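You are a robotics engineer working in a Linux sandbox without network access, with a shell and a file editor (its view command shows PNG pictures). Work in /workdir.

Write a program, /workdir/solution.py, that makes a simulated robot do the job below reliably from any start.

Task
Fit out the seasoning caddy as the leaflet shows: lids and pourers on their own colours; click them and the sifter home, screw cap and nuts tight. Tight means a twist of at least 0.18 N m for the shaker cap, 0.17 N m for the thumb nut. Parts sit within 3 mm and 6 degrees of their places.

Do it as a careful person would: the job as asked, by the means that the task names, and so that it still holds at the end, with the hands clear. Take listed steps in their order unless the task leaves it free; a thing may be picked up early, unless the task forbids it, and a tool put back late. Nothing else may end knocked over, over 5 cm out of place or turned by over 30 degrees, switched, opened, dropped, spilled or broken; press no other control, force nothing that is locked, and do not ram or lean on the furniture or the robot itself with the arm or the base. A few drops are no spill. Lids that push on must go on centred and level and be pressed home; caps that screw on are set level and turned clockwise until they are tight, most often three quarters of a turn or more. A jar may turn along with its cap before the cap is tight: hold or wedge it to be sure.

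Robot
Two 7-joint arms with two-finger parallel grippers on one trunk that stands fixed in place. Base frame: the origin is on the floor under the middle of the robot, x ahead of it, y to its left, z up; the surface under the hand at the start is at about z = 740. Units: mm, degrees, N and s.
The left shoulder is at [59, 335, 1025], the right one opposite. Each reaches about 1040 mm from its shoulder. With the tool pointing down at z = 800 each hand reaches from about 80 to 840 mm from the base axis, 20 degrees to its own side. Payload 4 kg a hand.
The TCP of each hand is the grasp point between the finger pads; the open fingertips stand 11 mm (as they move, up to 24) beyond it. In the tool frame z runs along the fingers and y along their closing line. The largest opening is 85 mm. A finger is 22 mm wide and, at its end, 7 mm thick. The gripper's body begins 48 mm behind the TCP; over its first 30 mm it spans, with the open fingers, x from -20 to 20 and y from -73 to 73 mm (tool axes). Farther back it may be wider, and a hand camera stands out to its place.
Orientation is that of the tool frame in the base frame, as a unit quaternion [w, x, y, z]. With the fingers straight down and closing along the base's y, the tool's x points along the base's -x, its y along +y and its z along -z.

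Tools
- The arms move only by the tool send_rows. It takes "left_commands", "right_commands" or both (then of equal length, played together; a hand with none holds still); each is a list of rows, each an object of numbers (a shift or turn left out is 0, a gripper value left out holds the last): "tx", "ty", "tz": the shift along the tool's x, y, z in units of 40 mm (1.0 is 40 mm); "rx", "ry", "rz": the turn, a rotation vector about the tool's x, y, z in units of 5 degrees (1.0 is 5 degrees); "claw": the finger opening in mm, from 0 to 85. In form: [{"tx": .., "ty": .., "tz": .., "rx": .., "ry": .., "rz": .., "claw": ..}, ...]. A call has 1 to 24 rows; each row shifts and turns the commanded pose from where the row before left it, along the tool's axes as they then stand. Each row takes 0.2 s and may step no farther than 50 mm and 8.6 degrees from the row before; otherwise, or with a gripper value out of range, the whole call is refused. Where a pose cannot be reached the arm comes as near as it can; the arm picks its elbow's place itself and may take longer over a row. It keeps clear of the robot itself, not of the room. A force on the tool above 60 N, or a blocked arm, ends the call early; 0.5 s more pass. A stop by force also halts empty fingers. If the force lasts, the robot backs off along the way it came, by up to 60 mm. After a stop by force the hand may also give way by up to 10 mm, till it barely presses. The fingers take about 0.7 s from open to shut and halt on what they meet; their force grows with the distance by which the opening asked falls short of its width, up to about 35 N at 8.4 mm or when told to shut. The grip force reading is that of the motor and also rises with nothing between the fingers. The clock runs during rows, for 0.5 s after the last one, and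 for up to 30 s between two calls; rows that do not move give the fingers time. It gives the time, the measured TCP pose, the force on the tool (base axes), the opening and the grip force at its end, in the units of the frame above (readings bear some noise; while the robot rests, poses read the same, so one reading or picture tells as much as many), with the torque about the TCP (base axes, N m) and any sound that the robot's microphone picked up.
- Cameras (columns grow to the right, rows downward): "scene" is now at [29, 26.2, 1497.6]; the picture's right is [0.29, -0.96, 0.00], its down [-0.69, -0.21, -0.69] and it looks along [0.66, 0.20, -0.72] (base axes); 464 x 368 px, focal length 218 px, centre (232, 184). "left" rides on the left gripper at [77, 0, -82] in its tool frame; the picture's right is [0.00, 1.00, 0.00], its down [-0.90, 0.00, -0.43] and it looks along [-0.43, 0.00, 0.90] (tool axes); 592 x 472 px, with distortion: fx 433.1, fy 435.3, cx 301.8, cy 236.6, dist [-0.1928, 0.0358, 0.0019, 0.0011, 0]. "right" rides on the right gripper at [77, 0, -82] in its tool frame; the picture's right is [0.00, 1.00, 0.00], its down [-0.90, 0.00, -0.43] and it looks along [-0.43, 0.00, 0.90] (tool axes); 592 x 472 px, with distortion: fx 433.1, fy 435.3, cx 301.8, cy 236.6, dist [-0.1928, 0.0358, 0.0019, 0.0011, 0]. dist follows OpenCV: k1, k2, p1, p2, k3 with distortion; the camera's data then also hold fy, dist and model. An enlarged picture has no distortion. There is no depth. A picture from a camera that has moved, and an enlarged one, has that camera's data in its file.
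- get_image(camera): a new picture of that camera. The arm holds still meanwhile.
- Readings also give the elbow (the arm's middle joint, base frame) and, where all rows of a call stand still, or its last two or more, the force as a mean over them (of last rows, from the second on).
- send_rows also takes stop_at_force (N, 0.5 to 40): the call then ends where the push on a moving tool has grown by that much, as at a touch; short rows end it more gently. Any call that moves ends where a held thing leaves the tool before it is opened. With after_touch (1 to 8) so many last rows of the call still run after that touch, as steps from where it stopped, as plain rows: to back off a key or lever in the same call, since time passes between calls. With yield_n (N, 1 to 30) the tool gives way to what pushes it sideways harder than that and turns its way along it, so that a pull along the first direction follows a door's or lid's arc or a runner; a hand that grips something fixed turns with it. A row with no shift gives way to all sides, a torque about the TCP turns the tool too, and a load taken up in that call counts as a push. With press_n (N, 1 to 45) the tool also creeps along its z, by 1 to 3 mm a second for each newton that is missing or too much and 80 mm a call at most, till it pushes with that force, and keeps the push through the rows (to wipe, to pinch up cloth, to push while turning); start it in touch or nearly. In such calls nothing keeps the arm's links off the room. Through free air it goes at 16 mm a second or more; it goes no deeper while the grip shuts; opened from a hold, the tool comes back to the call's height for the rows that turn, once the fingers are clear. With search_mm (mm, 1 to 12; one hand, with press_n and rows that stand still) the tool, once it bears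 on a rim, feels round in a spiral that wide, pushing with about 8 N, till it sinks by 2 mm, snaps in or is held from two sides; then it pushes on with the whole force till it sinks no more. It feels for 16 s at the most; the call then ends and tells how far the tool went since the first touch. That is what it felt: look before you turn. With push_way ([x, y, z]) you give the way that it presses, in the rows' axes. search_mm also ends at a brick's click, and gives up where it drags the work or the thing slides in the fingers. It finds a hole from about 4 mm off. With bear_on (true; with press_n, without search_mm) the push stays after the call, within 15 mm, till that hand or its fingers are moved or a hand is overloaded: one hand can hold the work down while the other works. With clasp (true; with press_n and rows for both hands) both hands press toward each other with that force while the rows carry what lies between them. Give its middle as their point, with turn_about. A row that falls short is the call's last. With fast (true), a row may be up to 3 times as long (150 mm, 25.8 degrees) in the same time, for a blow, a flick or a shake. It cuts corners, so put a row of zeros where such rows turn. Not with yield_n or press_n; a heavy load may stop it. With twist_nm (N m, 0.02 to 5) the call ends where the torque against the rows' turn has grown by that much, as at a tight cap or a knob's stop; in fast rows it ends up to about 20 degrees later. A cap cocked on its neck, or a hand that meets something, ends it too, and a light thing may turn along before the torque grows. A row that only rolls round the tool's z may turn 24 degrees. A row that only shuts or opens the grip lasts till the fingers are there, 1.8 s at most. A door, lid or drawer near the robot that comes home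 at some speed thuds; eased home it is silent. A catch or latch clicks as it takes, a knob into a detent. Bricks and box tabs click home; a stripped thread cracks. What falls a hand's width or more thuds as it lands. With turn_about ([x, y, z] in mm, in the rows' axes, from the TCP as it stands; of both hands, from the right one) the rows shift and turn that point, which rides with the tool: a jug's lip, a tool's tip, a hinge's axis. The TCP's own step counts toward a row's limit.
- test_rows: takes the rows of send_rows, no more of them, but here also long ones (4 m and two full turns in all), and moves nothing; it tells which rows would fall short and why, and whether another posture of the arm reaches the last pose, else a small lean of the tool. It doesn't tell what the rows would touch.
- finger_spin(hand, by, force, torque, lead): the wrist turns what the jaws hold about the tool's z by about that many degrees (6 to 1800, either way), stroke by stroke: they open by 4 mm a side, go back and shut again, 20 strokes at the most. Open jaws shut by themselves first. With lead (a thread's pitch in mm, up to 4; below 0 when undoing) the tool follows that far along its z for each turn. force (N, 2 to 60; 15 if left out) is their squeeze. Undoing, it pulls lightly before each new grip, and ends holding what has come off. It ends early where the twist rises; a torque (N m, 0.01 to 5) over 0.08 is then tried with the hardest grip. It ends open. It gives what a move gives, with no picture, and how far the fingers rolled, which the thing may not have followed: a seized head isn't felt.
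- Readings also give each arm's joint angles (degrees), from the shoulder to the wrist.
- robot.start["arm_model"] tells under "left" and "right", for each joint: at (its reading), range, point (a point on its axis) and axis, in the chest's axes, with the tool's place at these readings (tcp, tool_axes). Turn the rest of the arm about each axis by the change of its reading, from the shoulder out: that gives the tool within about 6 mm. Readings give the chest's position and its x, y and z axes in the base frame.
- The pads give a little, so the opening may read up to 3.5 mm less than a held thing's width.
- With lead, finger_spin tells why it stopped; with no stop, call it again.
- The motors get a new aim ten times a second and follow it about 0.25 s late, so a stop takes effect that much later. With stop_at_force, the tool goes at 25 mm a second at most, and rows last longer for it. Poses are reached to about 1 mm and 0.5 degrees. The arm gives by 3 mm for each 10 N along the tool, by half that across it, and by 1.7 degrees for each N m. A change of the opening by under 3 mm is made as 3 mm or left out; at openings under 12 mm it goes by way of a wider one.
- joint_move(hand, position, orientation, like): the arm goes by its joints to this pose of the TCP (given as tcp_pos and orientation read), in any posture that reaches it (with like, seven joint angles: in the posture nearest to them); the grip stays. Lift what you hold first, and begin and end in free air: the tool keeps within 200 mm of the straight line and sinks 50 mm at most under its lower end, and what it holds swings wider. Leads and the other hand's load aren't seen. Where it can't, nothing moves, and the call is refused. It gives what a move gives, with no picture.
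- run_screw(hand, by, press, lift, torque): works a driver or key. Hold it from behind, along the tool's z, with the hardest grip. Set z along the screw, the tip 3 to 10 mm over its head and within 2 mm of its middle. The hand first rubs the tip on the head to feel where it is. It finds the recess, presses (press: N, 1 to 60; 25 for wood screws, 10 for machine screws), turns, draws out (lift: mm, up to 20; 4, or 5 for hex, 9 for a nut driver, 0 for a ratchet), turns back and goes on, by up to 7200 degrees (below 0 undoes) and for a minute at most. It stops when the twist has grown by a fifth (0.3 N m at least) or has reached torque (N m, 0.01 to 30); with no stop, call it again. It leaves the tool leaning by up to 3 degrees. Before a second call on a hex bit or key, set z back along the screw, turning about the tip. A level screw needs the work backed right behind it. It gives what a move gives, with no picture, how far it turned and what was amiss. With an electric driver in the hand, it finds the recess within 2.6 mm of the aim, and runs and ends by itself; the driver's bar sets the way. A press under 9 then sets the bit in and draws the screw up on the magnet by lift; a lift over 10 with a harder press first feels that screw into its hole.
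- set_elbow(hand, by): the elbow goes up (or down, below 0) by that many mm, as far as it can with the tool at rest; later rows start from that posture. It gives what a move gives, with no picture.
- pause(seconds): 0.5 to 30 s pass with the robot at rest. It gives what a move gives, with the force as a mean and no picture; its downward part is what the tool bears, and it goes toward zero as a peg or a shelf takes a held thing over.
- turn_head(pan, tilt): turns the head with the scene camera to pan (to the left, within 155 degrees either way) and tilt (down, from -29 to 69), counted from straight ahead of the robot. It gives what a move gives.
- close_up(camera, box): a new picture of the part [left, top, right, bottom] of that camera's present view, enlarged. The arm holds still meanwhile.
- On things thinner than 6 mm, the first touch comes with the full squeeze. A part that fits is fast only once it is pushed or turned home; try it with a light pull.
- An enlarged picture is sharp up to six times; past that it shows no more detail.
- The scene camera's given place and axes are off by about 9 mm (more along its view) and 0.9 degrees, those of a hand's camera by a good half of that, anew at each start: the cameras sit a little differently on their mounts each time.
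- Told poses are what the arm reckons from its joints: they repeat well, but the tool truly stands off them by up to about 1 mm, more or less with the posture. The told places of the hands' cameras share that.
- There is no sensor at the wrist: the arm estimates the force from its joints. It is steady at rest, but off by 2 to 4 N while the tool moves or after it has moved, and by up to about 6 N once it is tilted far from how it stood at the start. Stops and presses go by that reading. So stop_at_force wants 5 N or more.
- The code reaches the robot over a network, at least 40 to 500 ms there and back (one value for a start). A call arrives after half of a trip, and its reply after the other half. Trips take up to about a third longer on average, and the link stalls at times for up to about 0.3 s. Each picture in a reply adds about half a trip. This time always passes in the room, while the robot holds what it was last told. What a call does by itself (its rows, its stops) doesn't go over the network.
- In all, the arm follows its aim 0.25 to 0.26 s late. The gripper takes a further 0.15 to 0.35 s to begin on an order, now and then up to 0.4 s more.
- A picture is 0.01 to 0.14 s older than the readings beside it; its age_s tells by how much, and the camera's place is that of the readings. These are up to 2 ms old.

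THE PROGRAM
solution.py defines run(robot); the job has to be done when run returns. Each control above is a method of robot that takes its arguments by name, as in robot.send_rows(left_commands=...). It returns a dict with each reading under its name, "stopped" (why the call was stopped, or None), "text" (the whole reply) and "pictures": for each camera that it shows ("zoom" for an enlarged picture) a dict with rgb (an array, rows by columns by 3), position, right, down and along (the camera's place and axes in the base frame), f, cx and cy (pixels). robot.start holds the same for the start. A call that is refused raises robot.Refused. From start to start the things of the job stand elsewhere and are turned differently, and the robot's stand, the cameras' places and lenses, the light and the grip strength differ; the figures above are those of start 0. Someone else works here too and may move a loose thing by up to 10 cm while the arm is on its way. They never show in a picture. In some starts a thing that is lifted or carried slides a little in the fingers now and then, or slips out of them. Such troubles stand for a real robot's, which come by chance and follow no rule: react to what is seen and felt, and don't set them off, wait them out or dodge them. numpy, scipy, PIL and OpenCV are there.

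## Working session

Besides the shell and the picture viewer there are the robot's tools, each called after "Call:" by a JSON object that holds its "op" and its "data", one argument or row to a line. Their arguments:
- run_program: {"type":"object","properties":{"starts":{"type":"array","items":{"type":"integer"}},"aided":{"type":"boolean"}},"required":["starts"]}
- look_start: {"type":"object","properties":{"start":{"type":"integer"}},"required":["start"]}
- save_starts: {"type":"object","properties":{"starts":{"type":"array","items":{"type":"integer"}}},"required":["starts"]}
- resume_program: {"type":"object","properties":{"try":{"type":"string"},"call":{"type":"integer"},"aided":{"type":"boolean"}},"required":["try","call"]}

Start 0 reads:
t: 0.0
left_tcp_pos: [501.4, 209.1, 1014.3]
left_orientation: [0.0, 0.0, 1.0, 0.0]
left_force: [0.0, 0.0, 0.0]
left_moment: [0.0, 0.0, 0.0]
left_opening: 85.2
left_grip_force: 0.0
left_joint angles: [-8.7, 26.3, -36.9, 84.0, 16.0, 75.1, 150.5]
left_elbow: [240.0, 364.1, 1404.0]
right_tcp_pos: [527.6, -338.8, 1002.2]
right_orientation: [0.001, 0.0, 1.0, 0.0]
right_force: [0.0, 0.0, 0.0]
right_moment: [0.0, 0.0, 0.0]
right_opening: 85.2
right_grip_force: 0.2
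right_joint angles: [-38.2, 39.3, -67.7, 83.1, 36.4, 81.5, 150.0]
right_elbow: [259.8, -498.7, 1354.1]
chest position: [-0.2, -0.2, 1024.9]
chest axes: [[1.0, 0.0, 0.0], [0.0, 1.0, 0.0], [0.0, 0.0, 1.0]]
head pan, tilt: [17.1, 46.4]
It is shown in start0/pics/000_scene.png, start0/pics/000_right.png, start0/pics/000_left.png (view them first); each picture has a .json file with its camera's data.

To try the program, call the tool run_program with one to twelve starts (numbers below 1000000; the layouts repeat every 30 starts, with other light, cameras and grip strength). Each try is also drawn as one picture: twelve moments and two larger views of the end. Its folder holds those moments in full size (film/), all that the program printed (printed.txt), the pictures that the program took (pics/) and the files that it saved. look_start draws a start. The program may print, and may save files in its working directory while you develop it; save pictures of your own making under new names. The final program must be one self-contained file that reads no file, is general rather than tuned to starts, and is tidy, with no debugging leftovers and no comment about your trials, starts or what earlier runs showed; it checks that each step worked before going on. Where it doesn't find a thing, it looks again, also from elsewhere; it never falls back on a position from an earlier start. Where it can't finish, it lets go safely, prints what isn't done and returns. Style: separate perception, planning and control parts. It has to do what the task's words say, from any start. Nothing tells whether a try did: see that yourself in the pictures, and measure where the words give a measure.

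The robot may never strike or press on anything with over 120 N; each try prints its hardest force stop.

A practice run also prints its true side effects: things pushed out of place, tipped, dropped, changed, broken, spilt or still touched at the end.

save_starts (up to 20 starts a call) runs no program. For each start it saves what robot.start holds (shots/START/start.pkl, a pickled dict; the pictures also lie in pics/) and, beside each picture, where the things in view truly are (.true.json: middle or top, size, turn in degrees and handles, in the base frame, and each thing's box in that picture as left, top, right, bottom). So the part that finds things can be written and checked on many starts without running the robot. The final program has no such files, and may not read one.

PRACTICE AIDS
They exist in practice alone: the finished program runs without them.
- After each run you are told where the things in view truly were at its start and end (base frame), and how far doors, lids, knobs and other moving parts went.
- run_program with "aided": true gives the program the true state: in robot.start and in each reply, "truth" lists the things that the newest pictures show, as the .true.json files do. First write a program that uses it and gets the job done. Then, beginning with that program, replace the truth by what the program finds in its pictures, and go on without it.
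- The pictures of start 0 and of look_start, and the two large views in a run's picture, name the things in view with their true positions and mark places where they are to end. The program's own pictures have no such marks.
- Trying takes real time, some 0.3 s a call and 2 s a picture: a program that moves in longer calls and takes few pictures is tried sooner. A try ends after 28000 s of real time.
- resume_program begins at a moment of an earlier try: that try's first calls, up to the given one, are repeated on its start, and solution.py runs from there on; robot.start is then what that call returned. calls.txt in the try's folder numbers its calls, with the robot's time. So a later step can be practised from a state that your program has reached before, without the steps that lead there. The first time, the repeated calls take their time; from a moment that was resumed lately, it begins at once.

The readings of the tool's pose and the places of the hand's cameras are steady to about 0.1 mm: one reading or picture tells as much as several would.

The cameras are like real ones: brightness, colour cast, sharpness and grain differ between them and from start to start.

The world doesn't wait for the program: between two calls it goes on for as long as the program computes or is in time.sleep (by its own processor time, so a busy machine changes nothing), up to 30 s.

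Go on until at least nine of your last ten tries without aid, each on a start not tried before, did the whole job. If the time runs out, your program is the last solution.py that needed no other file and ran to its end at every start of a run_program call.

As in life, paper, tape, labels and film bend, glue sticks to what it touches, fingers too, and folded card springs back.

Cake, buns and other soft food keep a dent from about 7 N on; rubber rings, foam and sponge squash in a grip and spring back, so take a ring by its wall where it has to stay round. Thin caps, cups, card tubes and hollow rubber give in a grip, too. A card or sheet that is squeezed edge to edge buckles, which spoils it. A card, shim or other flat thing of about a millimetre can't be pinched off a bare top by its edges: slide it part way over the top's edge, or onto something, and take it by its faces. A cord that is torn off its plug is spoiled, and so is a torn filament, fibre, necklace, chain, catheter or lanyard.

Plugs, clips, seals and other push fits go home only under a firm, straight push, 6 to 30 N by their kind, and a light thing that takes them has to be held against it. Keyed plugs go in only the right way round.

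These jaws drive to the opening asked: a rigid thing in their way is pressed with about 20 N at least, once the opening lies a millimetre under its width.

```bash
cd /workdir; ls -laR . | head -50; cat start0/pics/*.json; nproc; python3 -c "import sys,cv2,numpy,scipy; print(sys.version,cv2.__version__,numpy.__version__,scipy.__version__)"
```

```text
.:
total 16
drwxr-xr-x  4 agent agent 4096 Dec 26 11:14 .
drwxr-xr-x 22 root  root  4096 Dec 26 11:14 ..
drwxr-xr-x  2 agent agent 4096 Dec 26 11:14 pics
drwxr-xr-x  3 agent agent 4096 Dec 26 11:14 start0

./pics:
total 8
drwxr-xr-x 2 agent agent 4096 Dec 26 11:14 .
drwxr-xr-x 4 agent agent 4096 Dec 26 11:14 ..

./start0:
total 12
drwxr-xr-x 3 agent agent 4096 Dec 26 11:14 .
drwxr-xr-x 4 agent agent 4096 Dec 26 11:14 ..
drwxr-xr-x 2 agent agent 4096 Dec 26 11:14 pics

./start0/pics:
total 992
drwxr-xr-x 2 agent agent   4096 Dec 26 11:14 .
drwxr-xr-x 3 agent agent   4096 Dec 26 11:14 ..
-rw-r--r-- 1 agent agent    272 Jan  1  1970 000_left.json
-rw-r--r-- 1 agent agent 412548 Jan  1  1970 000_left.png
-rw-r--r-- 1 agent agent    273 Jan  1  1970 000_right.json
-rw-r--r-- 1 agent agent 323570 Jan  1  1970 000_right.png
-rw-r--r-- 1 agent agent    193 Jan  1  1970 000_scene.json
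-rw-r--r-- 1 agent agent 254501 Jan  1  1970 000_scene.png
{"position": [423.3, 209.2, 1096.7], "right": [-0.0001, 1.0, 0.0016], "down": [0.9033, -0.0006, 0.4291], "along": [0.4291, 0.0015, -0.9033], "f": 433.1, "cx": 301.8, "cy": 236.6, "fy": 435.3, "dist": [-0.1928, 0.0358, 0.0019, 0.0011, 0], "model": "radial", "age_s": 0.018}{"position": [450.3, -337.4, 1083.6], "right": [-0.0001, 1.0, 0.0012], "down": [0.9024, -0.0005, 0.4308], "along": [0.4308, 0.0011, -0.9024], "f": 433.1, "cx": 301.8, "cy": 236.6, "fy": 435.3, "dist": [-0.1928, 0.0358, 0.0019, 0.0011, 0], "model": "radial", "age_s": 0.028}{"position": [29.0, 26.2, 1497.6], "right": [0.2935, -0.956, 0.0], "down": [-0.6926, -0.2126, -0.6893], "along": [0.6589, 0.2023, -0.7245], "f": 218.0, "cx": 232.0, "cy": 184.0, "age_s": 0.015}2
3.13.15 (main, Aug  5 2026, 12:25:43) [GCC 15.3.0] 4.12.0 2.3.5 1.16.1
```

View /workdir/start0/pics/000_scene.png

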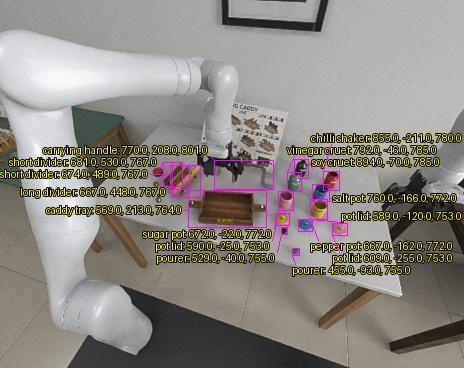

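View /workdir/start0/pics/000_right.png

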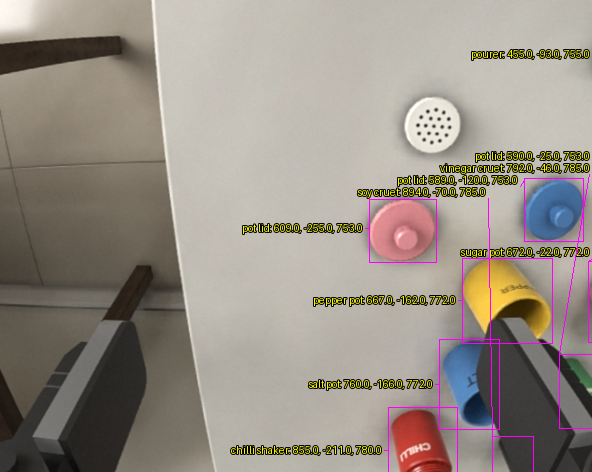

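View /workdir/start0/pics/000_left.png

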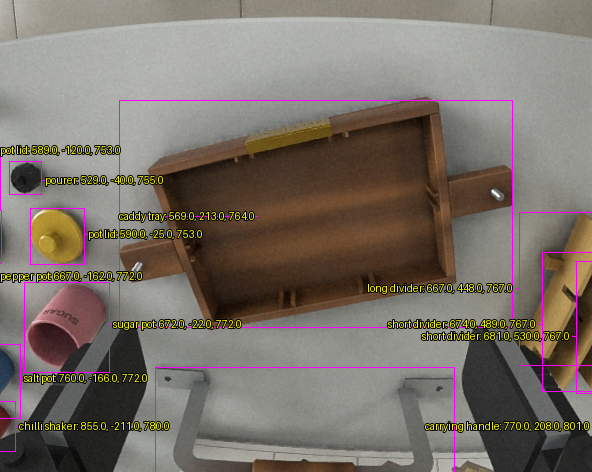

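Call:
{"op": "save_starts", "data": {
  "starts": [0,1,2,3,4,5,6,7,8,9,10,11,12,13,14,15,16,17,18,19]
}}

```text
shots/0: start.pkl, pics/000_scene.true.json, pics/000_right.true.json, pics/000_left.true.json
shots/1: start.pkl, pics/000_scene.true.json, pics/000_right.true.json, pics/000_left.true.json
shots/2: start.pkl, pics/000_scene.true.json, pics/000_right.true.json, pics/000_left.true.json
shots/3: start.pkl, pics/000_scene.true.json, pics/000_right.true.json, pics/000_left.true.json
shots/4: start.pkl, pics/000_scene.true.json, pics/000_right.true.json, pics/000_left.true.json
shots/5: start.pkl, pics/000_scene.true.json, pics/000_right.true.json, pics/000_left.true.json
shots/6: start.pkl, pics/000_scene.true.json, pics/000_right.true.json, pics/000_left.true.json
shots/7: start.pkl, pics/000_scene.true.json, pics/000_right.true.json, pics/000_left.true.json
shots/8: start.pkl, pics/000_scene.true.json, pics/000_right.true.json, pics/000_left.true.json
shots/9: start.pkl, pics/000_scene.true.json, pics/000_right.true.json, pics/000_left.true.json
shots/10: start.pkl, pics/000_scene.true.json, pics/000_right.true.json, pics/000_left.true.json
shots/11: start.pkl, pics/000_scene.true.json, pics/000_right.true.json, pics/000_left.true.json
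shots/12: start.pkl, pics/000_scene.true.json, pics/000_right.true.json, pics/000_left.true.json
shots/13: start.pkl, pics/000_scene.true.json, pics/000_right.true.json, pics/000_left.true.json
shots/14: start.pkl, pics/000_scene.true.json, pics/000_right.true.json, pics/000_left.true.json
shots/15: start.pkl, pics/000_scene.true.json, pics/000_right.true.json, pics/000_left.true.json
shots/16: start.pkl, pics/000_scene.true.json, pics/000_right.true.json, pics/000_left.true.json
shots/17: start.pkl, pics/000_scene.true.json, pics/000_right.true.json, pics/000_left.true.json
shots/18: start.pkl, pics/000_scene.true.json, pics/000_right.true.json, pics/000_left.true.json
shots/19: start.pkl, pics/000_scene.true.json, pics/000_right.true.json, pics/000_left.true.json
```

Call:
{"op": "look_start", "data": {
  "start": 1
}}

```text
t: 0.0
left_tcp_pos: [444.5, 115.0, 1084.0]
left_orientation: [-0.001, -0.001, 1.0, 0.0]
left_force: [0.0, 0.0, 0.0]
left_moment: [0.0, 0.0, 0.0]
left_opening: 85.0
left_grip_force: 0.1
left_joint angles: [11.9, 19.7, -25.2, 77.5, 8.2, 84.7, 143.4]
left_elbow: [197.0, 306.9, 1422.1]
right_tcp_pos: [428.6, -167.5, 1064.4]
right_orientation: [0.001, 0.0, 1.0, 0.0]
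right_force: [0.0, 0.0, 0.0]
right_moment: [0.0, 0.0, 0.0]
right_opening: 85.0
right_grip_force: 0.1
right_joint angles: [-8.9, 17.9, -44.5, 87.1, 12.7, 80.1, 143.6]
right_elbow: [183.0, -357.0, 1427.0]
chest position: [-0.0, -0.1, 1024.9]
chest axes: [[1.0, 0.0, 0.0], [0.0, 1.0, 0.0], [0.0, 0.0, 1.0]]
head pan, tilt: [9.8, 50.1]
pictures: runs/002_start1/pics/000_scene.png, runs/002_start1/pics/000_right.png, runs/002_start1/pics/000_left.png
```

```bash
cd /workdir; ls shots/0 shots/0/pics; cat shots/0/pics/000_scene.true.json; echo; python3 -c "
import pickle
d=pickle.load(open('shots/0/start.pkl','rb'))
for k,v in d.items():
    if k=='pictures':
        for c,p in v.items(): print(c,{a:(b if a!='rgb' else b.shape) for a,b in p.items()})
    else: print(k,':',v)
"
```

```text
shots/0:
pics
start.pkl

shots/0/pics:
000_left.json
000_left.png
000_left.true.json
000_right.json
000_right.png
000_right.true.json
000_scene.json
000_scene.png
000_scene.true.json
{"time_s": 0.0, "things": [{"name": "caddy tray", "centre": [569.0, 213.0, 764.0], "size": [332.0, 158.0, 48.0], "yaw": -77.0, "tilt": 0, "foot_top_z": [740.0, 788.0], "box": [188, 190, 266, 227]}, {"name": "long divider", "centre": [667.0, 448.0, 767.0], "size": [209.0, 6.0, 42.0], "yaw": -10.0, "tilt": 0, "foot_top_z": [746.0, 788.0], "box": [172, 165, 200, 197]}, {"name": "short divider", "centre": [674.0, 489.0, 767.0], "size": [139.0, 6.0, 42.0], "yaw": -10.0, "tilt": 0, "foot_top_z": [746.0, 788.0], "box": [170, 165, 189, 189]}, {"name": "short divider", "centre": [681.0, 530.0, 767.0], "size": [139.0, 6.0, 42.0], "yaw": -10.0, "tilt": 0, "foot_top_z": [746.0, 788.0], "box": [163, 162, 182, 186]}, {"name": "salt pot", "centre": [760.0, -166.0, 772.0], "size": [56.0, 56.0, 64.0], "yaw": -76.0, "tilt": 0, "foot_top_z":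 [740.0, 804.0], "box": [312, 184, 329, 201]}, {"name": "sugar pot", "centre": [672.0, -22.0, 772.0], "size": [56.0, 56.0, 64.0], "yaw": -107.0, "tilt": 0, "foot_top_z": [740.0, 804.0], "box": [278, 191, 293, 210]}, {"name": "pepper pot", "centre": [667.0, -162.0, 772.0], "size": [56.0, 56.0, 64.0], "yaw": -92.0, "tilt": 0, "foot_top_z": [740.0, 804.0], "box": [310, 199, 327, 219]}, {"name": "soy cruet", "centre": [894.0, -70.0, 785.0], "size": [54.0, 54.0, 90.0], "yaw": -65.0, "tilt": 0, "foot_top_z": [740.0, 830.0], "box": [294, 159, 308, 178]}, {"name": "vinegar cruet", "centre": [792.0, -46.0, 785.0], "size": [54.0, 54.0, 90.0], "yaw": -69.0, "tilt": 0, "foot_top_z": [740.0, 830.0], "box": [287, 172, 301, 191]}, {"name": "chilli shaker", "centre": [855.0, -211.0, 780.0], "size": [54.0, 54.0, 80.0], "yaw": -56.0, "tilt": 0, "foot_top_z": [740.0, 820.0], "box": [323, 171, 339, 190]}, {"name": "carrying handle", "centre": [770.0, 208.0, 801.0], "size": [326.0, 28.0, 123.0], "yaw": -92.0, "tilt": 0, "foot_top_z": [740.0, 863.0], "box": [214, 160, 273, 189]}, {"name": "pot lid", "centre": [589.0, -120.0, 753.0], "size": [56.0, 56.0, 26.0], "yaw": -82.0, "tilt": 0, "foot_top_z": [740.0, 765.0], "box": [298, 219, 312, 231]}, {"name": "pot lid", "centre": [609.0, -255.0, 753.0], "size": [56.0, 56.0, 26.0], "yaw": -69.0, "tilt": 0, "foot_top_z": [740.0, 765.0], "box": [332, 223, 347, 235]}, {"name": "pot lid", "centre": [590.0, -25.0, 753.0], "size": [56.0, 56.0, 26.0], "yaw": -85.0, "tilt": 0, "foot_top_z": [740.0, 765.0], "box": [276, 213, 289, 225]}, {"name": "pourer", "centre": [529.0, -40.0, 755.0], "size": [26.0, 26.0, 30.0], "yaw": -84.0, "tilt": 0, "foot_top_z": [740.0, 770.0], "box": [281, 227, 287, 234]}, {"name": "pourer", "centre": [455.0, -93.0, 755.0], "size": [26.0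, 26.0, 30.0], "yaw": -104.0, "tilt": 0, "foot_top_z": [740.0, 770.0], "box": [292, 248, 299, 255]}]}
stopped : None
text : t: 0.0
left_tcp_pos: [501.4, 209.1, 1014.3]
left_orientation: [0.0, 0.0, 1.0, 0.0]
left_force: [0.0, 0.0, 0.0]
left_moment: [0.0, 0.0, 0.0]
left_opening: 85.2
left_grip_force: 0.0
left_joint angles: [-8.7, 26.3, -36.9, 84.0, 16.0, 75.1, 150.5]
left_elbow: [240.0, 364.1, 1404.0]
right_tcp_pos: [527.6, -338.8, 1002.2]
right_orientation: [0.001, 0.0, 1.0, 0.0]
right_force: [0.0, 0.0, 0.0]
right_moment: [0.0, 0.0, 0.0]
right_opening: 85.2
right_grip_force: 0.2
right_joint angles: [-38.2, 39.3, -67.7, 83.1, 36.4, 81.5, 150.0]
right_elbow: [259.8, -498.7, 1354.1]
chest position: [-0.2, -0.2, 1024.9]
chest axes: [[1.0, 0.0, 0.0], [0.0, 1.0, 0.0], [0.0, 0.0, 1.0]]
head pan, tilt: [17.1, 46.4]
t : 0.0
left_tcp_pos : [501.4, 209.1, 1014.3]
left_orientation : [0.0, 0.0, 1.0, 0.0]
left_force : [0.0, 0.0, 0.0]
left_moment : [0.0, 0.0, 0.0]
left_opening : 85.2
left_grip_force : 0.0
left_joint angles : [-8.7, 26.3, -36.9, 84.0, 16.0, 75.1, 150.5]
left_elbow : [240.0, 364.1, 1404.0]
right_tcp_pos : [527.6, -338.8, 1002.2]
right_orientation : [0.001, 0.0, 1.0, 0.0]
right_force : [0.0, 0.0, 0.0]
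right_moment : [0.0, 0.0, 0.0]
right_opening : 85.2
right_grip_force : 0.2
right_joint angles : [-38.2, 39.3, -67.7, 83.1, 36.4, 81.5, 150.0]
right_elbow : [259.8, -498.7, 1354.1]
chest position : [-0.2, -0.2, 1024.9]
chest axes : [[1.0, 0.0, 0.0], [0.0, 1.0, 0.0], [0.0, 0.0, 1.0]]
head pan, tilt : [17.1, 46.4]
scene {'position': array([  29. ,   26.2, 1497.6]), 'right': array([ 0.2935, -0.956 ,  0.    ]), 'down': array([-0.6926, -0.2126, -0.6893]), 'along': array([ 0.6589,  0.2023, -0.7245]), 'f': 218.0, 'cx': 232.0, 'cy': 184.0, 'age_s': 0.015, 'rgb': (368, 464, 3)}
right {'position': array([ 450.3, -337.4, 1083.6]), 'right': array([-1.0e-04,  1.0e+00,  1.2e-03]), 'down': array([ 9.024e-01, -5.000e-04,  4.308e-01]), 'along': array([ 0.4308,  0.0011, -0.9024]), 'f': 433.1, 'cx': 301.8, 'cy': 236.6, 'fy': 435.3, 'dist': array([-0.1928,  0.0358,  0.0019,  0.0011,  0.    ]), 'model': 'radial', 'age_s': 0.028, 'rgb': (472, 592, 3)}
left {'position': array([ 423.3,  209.2, 1096.7]), 'right': array([-1.0e-04,  1.0e+00,  1.6e-03]), 'down': array([ 9.033e-01, -6.000e-04,  4.291e-01]), 'along': array([ 0.4291,  0.0015, -0.9033]), 'f': 433.1, 'cx': 301.8, 'cy': 236.6, 'fy': 435.3, 'dist': array([-0.1928,  0.0358,  0.0019,  0.0011,  0.    ]), 'model': 'radial', 'age_s': 0.018, 'rgb': (472, 592, 3)}
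arm_model : {'left': {'at': [-8.67, 26.34, -36.89, 83.96, 16.02, 75.06, 150.49], 'range': [[-175.0, 175.0], [-126.0, 126.0], [-175.0, 175.0], [2.0, 145.0], [-175.0, 175.0], [-117.0, 117.0], [-175.0, 175.0]], 'point': [[60.0, 330.0, -128.4], [59.2, 335.3, 0.0], [150.5, 355.7, 188.5], [240.1, 364.2, 378.8], [412.8, 259.5, 326.6], [501.7, 209.0, 299.2], [501.6, 208.9, 131.8]], 'axis': [[0.0, 0.0, -1.0], [-0.1507, 0.9886, 0.0], [0.4386, 0.0669, 0.8962], [0.4113, 0.8718, -0.2663], [0.8408, -0.4756, -0.2585], [0.4924, 0.8703, 0.0004], [-0.0004, 0.0007, -1.0]], 'slides': [False, False, False, False, False, False, False], 'tcp': [501.5, 209.0, -10.3], 'tool_axes': [[-1.0, -0.0001, 0.0004], [-0.0001, 1.0, 0.0007], [-0.0004, 0.0007, -1.0]]}, 'right': {'at': [-38.2, 39.32, -67.69, 83.15, 36.37, 81.49, 149.98], 'range': [[-175.0, 175.0], [-126.0, 126.0], [-175.0, 175.0], [2.0, 145.0], [-175.0, 175.0], [-117.0, 117.0], [-175.0, 175.0]], 'point': [[60.0, -330.0, -128.4], [56.7, -334.2, 0.0], [157.5, -421.7, 162.8], [260.2, -499.4, 329.2], [436.6, -391.5, 302.4], [527.3, -339.0, 286.9], [527.4, -338.7, 119.5]], 'axis': [[0.0, 0.0, 1.0], [0.6184, 0.7859, 0.0], [-0.498, 0.3918, -0.7736], [-0.3277, 0.7409, 0.5862], [-0.8566, -0.4948, 0.1465], [-0.5003, 0.8659, -0.0005], [-0.0016, -0.0003, 1.0]], 'slides': [False, False, False, False, False, False, False], 'tcp': [527.7, -338.7, -22.6], 'tool_axes': [[-1.0, 0.0, -0.0016], [0.0, 1.0, 0.0003], [0.0016, 0.0003, -1.0]]}}
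```

View /workdir/runs/002_start1/pics/000_scene.png

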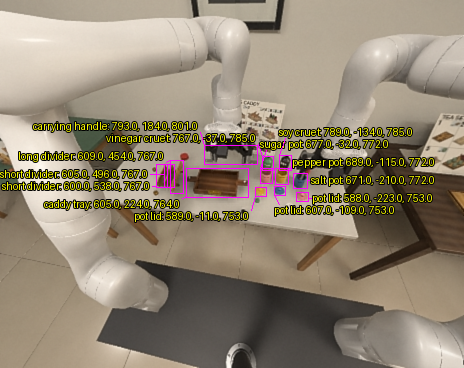

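```bash
cd /workdir; mkdir -p tmp; python3 -c "
import pickle,numpy as np,cv2
ims=[]
for s in range(12):
    d=pickle.load(open(f'shots/{s}/start.pkl','rb'))
    ims.append(d['pictures']['scene']['rgb'])
    print(s,d['left_tcp_pos'],d['right_tcp_pos'],d['head pan, tilt'],d['pictures']['scene']['position'],d['pictures']['scene']['f'],d['pictures']['left']['f'],d['pictures']['left']['dist'],d['chest position'])
g=np.vstack([np.hstack(ims[i*4:i*4+4]) for i in range(3)])
cv2.imwrite('tmp/a.png',g[...,::-1])
"
python3 - <<'E'
import json
for s in range(20):
    t=json.load(open(f'/workdir/shots/{s}/pics/000_scene.true.json'))['things']
    names={}
    for c in ['scene','left','right']:
        for x in json.load(open(f'/workdir/shots/{s}/pics/000_{c}.true.json'))['things']:
            names[(x['name'],tuple(x['centre']))]=x
    print(s, '; '.join(f"{x['name']} {[int(v) for v in x['centre']]} y{int(x['yaw'])}" for x in names.values()))
E
```

```text
0 [501.4, 209.1, 1014.3] [527.6, -338.8, 1002.2] [17.1, 46.4] [  29.    26.2 1497.6] 218.0 433.1 [-0.1928  0.0358  0.0019  0.0011  0.    ] [-0.2, -0.2, 1024.9]
1 [444.5, 115.0, 1084.0] [428.6, -167.5, 1064.4] [9.8, 50.1] [  27.9   14.5 1492. ] 173.9 433.1 [-0.1928  0.0358  0.0019  0.0011  0.    ] [-0.0, -0.1, 1024.9]
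2 [517.8, 164.2, 1008.6] [502.0, -286.7, 1006.8] [14.8, 50.4] [  26.    21.7 1491.6] 231.9 433.1 [-0.1928  0.0358  0.0019  0.0011  0.    ] [0.1, 0.0, 1025.0]
3 [510.0, 187.0, 992.1] [473.9, -265.5, 1072.5] [13.3, 50.3] [  26.6   19.6 1491.6] 228.0 433.1 [-0.1928  0.0358  0.0019  0.0011  0.    ] [-0.1, 0.2, 1024.7]
4 [523.5, 143.1, 989.8] [500.4, -213.9, 1025.2] [11.0, 49.7] [  28.    16.3 1492.6] 190.5 433.1 [-0.1928  0.0358  0.0019  0.0011  0.    ] [0.2, 0.2, 1024.7]
5 [524.4, 143.4, 1009.1] [506.3, -195.9, 1044.1] [22.5, 45.2] [  27.3   34.4 1499.4] 178.9 433.1 [-0.1928  0.0358  0.0019  0.0011  0.    ] [-0.0, -0.1, 1024.8]
6 [523.4, 146.1, 1000.1] [503.6, -205.3, 1020.6] [20.0, 47.3] [  26.8   30.  1496.2] 185.3 433.1 [-0.1928  0.0358  0.0019  0.0011  0.    ] [-0.0, -0.1, 1024.7]
7 [440.9, 131.5, 1077.9] [427.0, -170.9, 1088.9] [14.5, 51.0] [  25.4   21.  1490.6] 224.4 433.1 [-0.1928  0.0358  0.0019  0.0011  0.    ] [0.1, -0.1, 1024.7]
8 [442.2, 126.5, 1078.1] [541.7, -315.4, 984.9] [16.3, 51.8] [  23.8   23.3 1489.5] 179.1 433.1 [-0.1928  0.0358  0.0019  0.0011  0.    ] [0.0, -0.1, 1024.8]
9 [527.1, 131.5, 985.7] [498.7, -216.3, 1045.1] [11.4, 48.0] [  29.6   17.3 1495.1] 187.0 433.1 [-0.1928  0.0358  0.0019  0.0011  0.    ] [-0.1, -0.1, 1025.0]
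10 [518.5, 164.2, 1005.7] [518.0, -270.5, 998.1] [12.1, 49.9] [  27.5   17.9 1492.3] 224.4 433.1 [-0.1928  0.0358  0.0019  0.0011  0.    ] [0.0, -0.0, 1024.8]
11 [514.5, 173.8, 999.2] [484.6, -244.7, 1019.3] [8.9, 47.2] [  31.1   13.6 1496.4] 208.3 433.1 [-0.1928  0.0358  0.0019  0.0011  0.    ] [-0.1, -0.2, 1024.7]
0 caddy tray [569, 213, 764] y-77; long divider [667, 448, 767] y-10; short divider [674, 489, 767] y-10; short divider [681, 530, 767] y-10; salt pot [760, -166, 772] y-76; sugar pot [672, -22, 772] y-107; pepper pot [667, -162, 772] y-92; soy cruet [894, -70, 785] y-65; vinegar cruet [792, -46, 785] y-69; chilli shaker [855, -211, 780] y-56; carrying handle [770, 208, 801] y-92; pot lid [589, -120, 753] y-82; pot lid [609, -255, 753] y-69; pot lid [590, -25, 753] y-85; pourer [529, -40, 755] y-84; pourer [455, -93, 755] y-104
1 caddy tray [605, 224, 764] y-87; long divider [609, 454, 767] y6; short divider [605, 496, 767] y6; short divider [600, 538, 767] y6; salt pot [671, -210, 772] y-89; sugar pot [677, -32, 772] y-86; pepper pot [689, -115, 772] y-81; soy cruet [789, -134, 785] y-116; vinegar cruet [767, -37, 785] y-86; chilli shaker [773, -253, 780] y-84; carrying handle [793, 184, 801] y-84; pot lid [607, -109, 753] y-85; pot lid [588, -223, 753] y-90; pot lid [589, -11, 753] y-105; pourer [448, 60, 755] y-99; pourer [523, 0, 755] y-71
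2 caddy tray [613, 217, 764] y-87; long divider [578, 445, 767] y8; short divider [573, 487, 767] y8; short divider [567, 529, 767] y8; salt pot [667, -221, 772] y-90; sugar pot [710, -2, 772] y-108; pepper pot [674, -100, 772] y-111; soy cruet [772, -123, 785] y-87; vinegar cruet [813, -43, 785] y-111; chilli shaker [770, -236, 780] y-109; carrying handle [781, 190, 801] y-92; pot lid [582, -114, 753] y-96; pot lid [571, -227, 753] y-91; pot lid [623, -5, 753] y-100; pourer [532, -11, 755] y-65; pourer [472, -62, 755] y-52
3 caddy tray [578, 203, 764] y-96; long divider [571, 441, 767] y-23; short divider [588, 479, 767] y-23; short divider [604, 518, 767] y-23; salt pot [704, -239, 772] y-92; sugar pot [662, -44, 772] y-90; pepper pot [716, -149, 772] y-88; soy cruet [828, -124, 785] y-90; vinegar cruet [767, -17, 785] y-86; chilli shaker [787, -255, 780] y-122; carrying handle [759, 220, 801] y-94; pot lid [576, -120, 753] y-77; pot lid [620, -249, 753] y-69; pot lid [581, -34, 753] y-91; pourer [447, -50, 755] y-93; pourer [509, -113, 755] y-114
4 caddy tray [590, 195, 764] y-95; long divider [556, 448, 767] y-30; short divider [577, 484, 767] y-30; short divider [598, 521, 767] y-30; salt pot [682, -205, 772] y-108; sugar pot [685, -42, 772] y-68; pepper pot [680, -123, 772] y-90; soy cruet [856, -62, 785] y-91; vinegar cruet [774, -53, 785] y-66; chilli shaker [781, -206, 780] y-65; carrying handle [730, 207, 801] y-96; pot lid [603, -119, 753] y-94; pot lid [586, -241, 753] y-105; pot lid [582, -30, 753] y-83; pourer [460, -58, 755] y-66; pourer [467, -118, 755] y-63
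5 caddy tray [601, 219, 764] y-97; long divider [587, 448, 767] y-14; short divider [597, 489, 767] y-14; short divider [607, 530, 767] y-14; salt pot [671, -252, 772] y-78; sugar pot [669, -8, 772] y-101; pepper pot [678, -125, 772] y-117; soy cruet [771, -177, 785] y-62; vinegar cruet [806, 17, 785] y-55; chilli shaker [899, -192, 780] y-96; carrying handle [763, 247, 801] y-94; pot lid [588, -116, 753] y-97; pot lid [579, -256, 753] y-97; pot lid [578, -37, 753] y-90; pourer [498, -22, 755] y-93; pourer [508, -82, 755] y-115
6 caddy tray [605, 210, 764] y-88; long divider [630, 442, 767] y14; short divider [620, 483, 767] y14; short divider [610, 523, 767] y14; salt pot [766, -220, 772] y-124; sugar pot [689, -21, 772] y-99; pepper pot [663, -133, 772] y-90; soy cruet [761, -127, 785] y-85; vinegar cruet [813, -41, 785] y-88; chilli shaker [858, -123, 780] y-122; carrying handle [762, 183, 801] y-86; pot lid [579, -129, 753] y-79; pot lid [677, -250, 753] y-99; pot lid [575, -16, 753] y-94; pourer [450, 13, 755] y-71; pourer [486, -64, 755] y-107
7 caddy tray [616, 196, 764] y-95; long divider [584, 431, 767] y-15; short divider [594, 472, 767] y-15; short divider [605, 513, 767] y-15; salt pot [674, -202, 772] y-92; sugar pot [675, -45, 772] y-97; pepper pot [680, -123, 772] y-90; soy cruet [768, -106, 785] y-91; vinegar cruet [771, -22, 785] y-75; chilli shaker [784, -247, 780] y-113; carrying handle [779, 235, 801] y-92; pot lid [597, -111, 753] y-88; pot lid [577, -227, 753] y-73; pot lid [588, -30, 753] y-76; pourer [449, 88, 755] y-75; pourer [469, -20, 755] y-69
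8 caddy tray [561, 212, 764] y-98; long divider [707, 441, 767] y9; short divider [701, 482, 767] y9; short divider [694, 524, 767] y9; salt pot [686, -201, 772] y-97; sugar pot [677, -14, 772] y-85; pepper pot [713, -118, 772] y-75; soy cruet [815, -116, 785] y-80; vinegar cruet [760, 1, 785] y-88; chilli shaker [769, -219, 780] y-83; carrying handle [736, 214, 801] y-81; pot lid [612, -122, 753] y-83; pot lid [590, -230, 753] y-76; pot lid [596, -24, 753] y-81; pourer [518, -14, 755] y-69; pourer [508, -99, 755] y-60
9 caddy tray [596, 191, 764] y-105; long divider [719, 434, 767] y-11; short divider [727, 476, 767] y-11; short divider [735, 517, 767] y-11; salt pot [746, -245, 772] y-81; sugar pot [694, -46, 772] y-96; pepper pot [726, -140, 772] y-76; soy cruet [836, -114, 785] y-98; vinegar cruet [781, -17, 785] y-96; chilli shaker [829, -207, 780] y-89; carrying handle [785, 207, 801] y-85; pot lid [612, -133, 753] y-82; pot lid [646, -223, 753] y-74; pot lid [588, -36, 753] y-89; pourer [455, -20, 755] y-95; pourer [484, -127, 755] y-113
10 caddy tray [589, 203, 764] y-76; long divider [595, 443, 767] y19; short divider [581, 482, 767] y19; short divider [568, 522, 767] y19; salt pot [709, -254, 772] y-97; sugar pot [669, -31, 772] y-83; pepper pot [748, -149, 772] y-80; soy cruet [860, -47, 785] y-121; vinegar cruet [764, -34, 785] y-94; chilli shaker [784, -237, 780] y-88; carrying handle [791, 182, 801] y-87; pot lid [580, -123, 753] y-82; pot lid [601, -236, 753] y-70; pot lid [585, -37, 753] y-99; pourer [482, -16, 755] y-104; pourer [507, -64, 755] y-67
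11 caddy tray [598, 215, 764] y-101; long divider [631, 448, 767] y8; short divider [624, 489, 767] y8; short divider [618, 531, 767] y8; salt pot [679, -249, 772] y-87; sugar pot [676, -31, 772] y-80; pepper pot [668, -118, 772] y-91; soy cruet [792, -114, 785] y-99; vinegar cruet [755, -37, 785] y-83; chilli shaker [770, -237, 780] y-121; carrying handle [750, 249, 801] y-88; pot lid [591, -133, 753] y-88; pot lid [599, -227, 753] y-99; pot lid [585, -32, 753] y-74; pourer [489, -33, 755] y-73; pourer [472, -131, 755] y-64
12 caddy tray [607, 194, 764] y-87; long divider [669, 431, 767] y-23; short divider [685, 469, 767] y-23; short divider [702, 508, 767] y-23; salt pot [686, -228, 772] y-99; sugar pot [691, -36, 772] y-80; pepper pot [723, -151, 772] y-88; soy cruet [801, -131, 785] y-102; vinegar cruet [805, -49, 785] y-90; chilli shaker [897, -106, 780] y-119; carrying handle [749, 181, 801] y-85; pot lid [623, -123, 753] y-106; pot lid [593, -230, 753] y-116; pot lid [602, -29, 753] y-93; pourer [463, -23, 755] y-106; pourer [533, -124, 755] y-68
13 caddy tray [585, 220, 764] y-85; long divider [625, 445, 767] y-1; short divider [626, 487, 767] y-1; short divider [627, 529, 767] y-1; salt pot [710, -230, 772] y-70; sugar pot [673, -19, 772] y-83; pepper pot [666, -123, 772] y-82; soy cruet [794, -158, 785] y-89; vinegar cruet [757, -2, 785] y-91; chilli shaker [844, -85, 780] y-85; carrying handle [746, 204, 801] y-93; pot lid [577, -113, 753] y-81; pot lid [582, -243, 753] y-93; pot lid [581, -15, 753] y-85; pourer [443, 30, 755] y-81; pourer [482, -76, 755] y-96
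14 caddy tray [566, 204, 764] y-106; long divider [625, 426, 767] y3; short divider [622, 468, 767] y3; short divider [620, 510, 767] y3; salt pot [675, -227, 772] y-111; sugar pot [680, -30, 772] y-90; pepper pot [713, -134, 772] y-100; soy cruet [830, -133, 785] y-87; vinegar cruet [772, -12, 785] y-69; chilli shaker [786, -254, 780] y-91; carrying handle [777, 245, 801] y-93; pot lid [578, -130, 753] y-101; pot lid [571, -259, 753] y-102; pot lid [604, -29, 753] y-83; pourer [453, -33, 755] y-123; pourer [464, -128, 755] y-59
15 caddy tray [572, 199, 764] y-94; long divider [600, 446, 767] y12; short divider [591, 487, 767] y12; short divider [582, 528, 767] y12; salt pot [664, -256, 772] y-87; sugar pot [709, -41, 772] y-94; pepper pot [674, -131, 772] y-100; soy cruet [770, -129, 785] y-61; vinegar cruet [797, 7, 785] y-101; chilli shaker [892, -133, 780] y-99; carrying handle [747, 233, 801] y-89; pot lid [573, -116, 753] y-90; pot lid [590, -224, 753] y-93; pot lid [576, -24, 753] y-66; pourer [468, -40, 755] y-79; pourer [458, -131, 755] y-81
16 caddy tray [569, 223, 764] y-87; long divider [683, 441, 767] y-3; short divider [685, 483, 767] y-3; short divider [687, 525, 767] y-3; salt pot [758, -149, 772] y-86; sugar pot [700, -40, 772] y-95; pepper pot [663, -162, 772] y-92; soy cruet [847, -99, 785] y-90; vinegar cruet [782, -7, 785] y-92; chilli shaker [810, -231, 780] y-99; carrying handle [747, 202, 801] y-78; pot lid [587, -109, 753] y-89; pot lid [682, -252, 753] y-61; pot lid [610, -3, 753] y-77; pourer [454, -45, 755] y-73; pourer [543, -32, 755] y-104
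17 caddy tray [578, 216, 764] y-101; long divider [535, 443, 767] y-11; short divider [543, 484, 767] y-11; short divider [551, 525, 767] y-11; salt pot [723, -212, 772] y-126; sugar pot [689, -42, 772] y-84; pepper pot [700, -117, 772] y-86; soy cruet [784, -130, 785] y-92; vinegar cruet [766, 24, 785] y-92; chilli shaker [850, -222, 780] y-65; carrying handle [779, 249, 801] y-93; pot lid [584, -125, 753] y-65; pot lid [576, -222, 753] y-95; pot lid [582, -21, 753] y-85; pourer [513, -19, 755] y-68; pourer [455, -104, 755] y-106
18 caddy tray [566, 185, 764] y-90; long divider [634, 425, 767] y13; short divider [625, 466, 767] y13; short divider [616, 507, 767] y13; salt pot [688, -249, 772] y-80; sugar pot [708, -30, 772] y-83; pepper pot [709, -133, 772] y-100; soy cruet [792, -124, 785] y-107; vinegar cruet [788, 8, 785] y-96; chilli shaker [817, -229, 780] y-70; carrying handle [712, 190, 801] y-89; pot lid [620, -112, 753] y-96; pot lid [586, -206, 753] y-83; pot lid [624, -29, 753] y-87; pourer [459, -35, 755] y-108; pourer [537, -15, 755] y-116
19 caddy tray [566, 208, 764] y-98; long divider [644, 443, 767] y0; short divider [644, 485, 767] y0; short divider [645, 527, 767] y0; salt pot [675, -208, 772] y-112; sugar pot [673, -12, 772] y-91; pepper pot [687, -116, 772] y-85; soy cruet [764, -137, 785] y-82; vinegar cruet [788, -49, 785] y-109; chilli shaker [769, -220, 780] y-109; carrying handle [765, 206, 801] y-83; pot lid [580, -132, 753] y-99; pot lid [587, -256, 753] y-76; pot lid [588, -27, 753] y-68; pourer [502, -45, 755] y-75; pourer [463, -122, 755] y-110
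```

View /workdir/tmp/a.png

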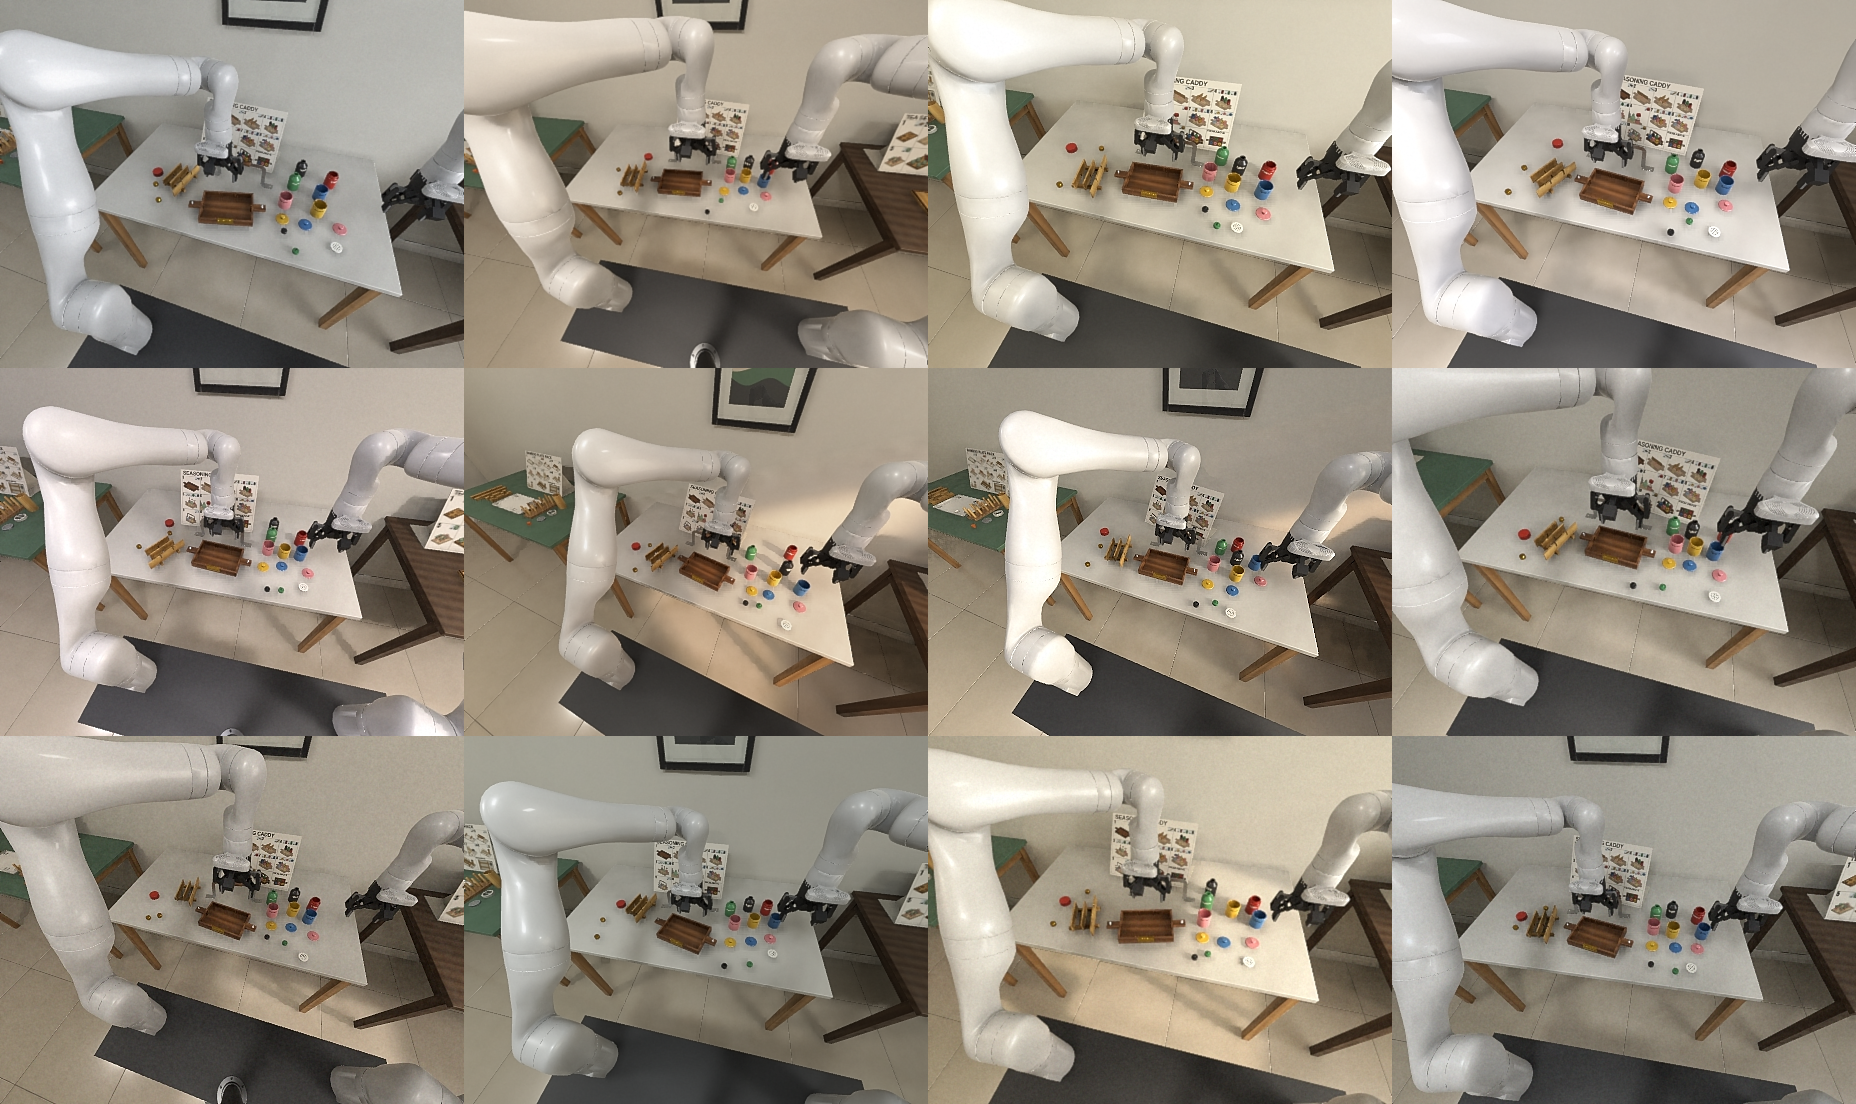

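```bash
cd /workdir; mkdir -p dev; cat > dev/base.py <<'E'
import numpy as np, cv2, pickle, os, sys, time
from scipy.spatial.transform import Rotation as Rot

def quat_R(q): return Rot.from_quat([q[1],q[2],q[3],q[0]]).as_matrix()
def R_quat(R):
    x,y,z,w=Rot.from_matrix(R).as_quat(); return [float(w),float(x),float(y),float(z)]
def rz(a): return Rot.from_euler('z',a,degrees=True).as_matrix()
def ry(a): return Rot.from_euler('y',a,degrees=True).as_matrix()
def rx(a): return Rot.from_euler('x',a,degrees=True).as_matrix()
DOWN=np.diag([-1.,1,-1])
def down(yaw=0,pitch=0): return rz(yaw)@ry(-pitch)@DOWN

class Bot:
    def __init__(s,robot):
        s.r=robot; s.last=robot.start; s.n=0
    def pose(s,h): return np.array(s.last[h+'_tcp_pos'],float),quat_R(s.last[h+'_orientation'])
    def rows(s,p0,R0,p1,R1,step=45,ang=8,claw=None):
        rv=Rot.from_matrix(R0.T@R1).as_rotvec(degrees=True)
        n=int(max(1,np.ceil(np.linalg.norm(p1-p0)/step),np.ceil(np.linalg.norm(rv)/ang)))
        out=[];R=R0.copy();dR=Rot.from_rotvec(rv/n,degrees=True).as_matrix()
        for i in range(n):
            t=R.T@((p1-p0)/n)/40
            row=dict(tx=t[0],ty=t[1],tz=t[2],rx=rv[0]/n/5,ry=rv[1]/n/5,rz=rv[2]/n/5)
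            row={k:float(v) for k,v in row.items()}
            if claw is not None: row['claw']=claw
            out.append(row);R=R@dR
        return out
    def send(s,h,rows,**k):
        for i in range(0,len(rows),24):
            s.last=s.r.send_rows(**{h+'_commands':rows[i:i+24]},**k)
            if s.last['stopped']: print('STOP',s.last['stopped']);break
        return s.last
    def go(s,h,p,R=None,step=45,claw=None,**k):
        p0,R0=s.pose(h); R=R0 if R is None else R
        s.send(h,s.rows(p0,R0,np.array(p,float),R,step,claw=claw),**k)
        p1,R1=s.pose(h)
        print('go',h,np.round(p,1),'err',np.round(p1-p,1),'ang',np.round(Rot.from_matrix(R1@R.T).as_rotvec(degrees=True),2),'t',s.last['t'],'F',s.last[h+'_force'],'J',s.last[h+'_joint angles'])
        return s.last
    def pic(s,cam,name,box=None):
        r=s.r.get_image(camera=cam) if box is None else s.r.close_up(camera=cam,box=box)
        p=r['pictures'][cam if box is None else 'zoom']
        pickle.dump((p,r.get('truth')),open(name+'.pkl','wb'))
        cv2.imwrite(name+'.png',p['rgb'][...,::-1])
        return r
E
cat > dev/e1.py <<'E'
def run(robot):
    b=Bot(robot)
    print(os.getcwd(), os.path.exists('/workdir/dev/base.py'))
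    print(robot.start.keys())
    print(robot.start.get('truth'))
    r=b.go('left',[560,520,1050],down(0))
    print(r.keys(), r['pictures'].keys()); print(r['text'])
    r=b.pic('scene','s0'); print(r.keys()); print(r['text'])
    r=b.pic('scene','s1',[190,85,300,175]); print(r['text']); print({k:v for k,v in r['pictures']['zoom'].items() if k!='rgb'}, r['pictures']['zoom']['rgb'].shape)
    b.pic('left','l0')
    b.go('left',[650,230,1000],down(0,40))
    b.pic('left','l1')
    for i,bx in enumerate([[100,50,300,210],[290,50,490,210],[100,190,300,350],[290,190,490,350]]):
        b.pic('left','l1_%d'%i,bx)
E
cat dev/base.py dev/e1.py > solution.py
```

```text
(no output)
```

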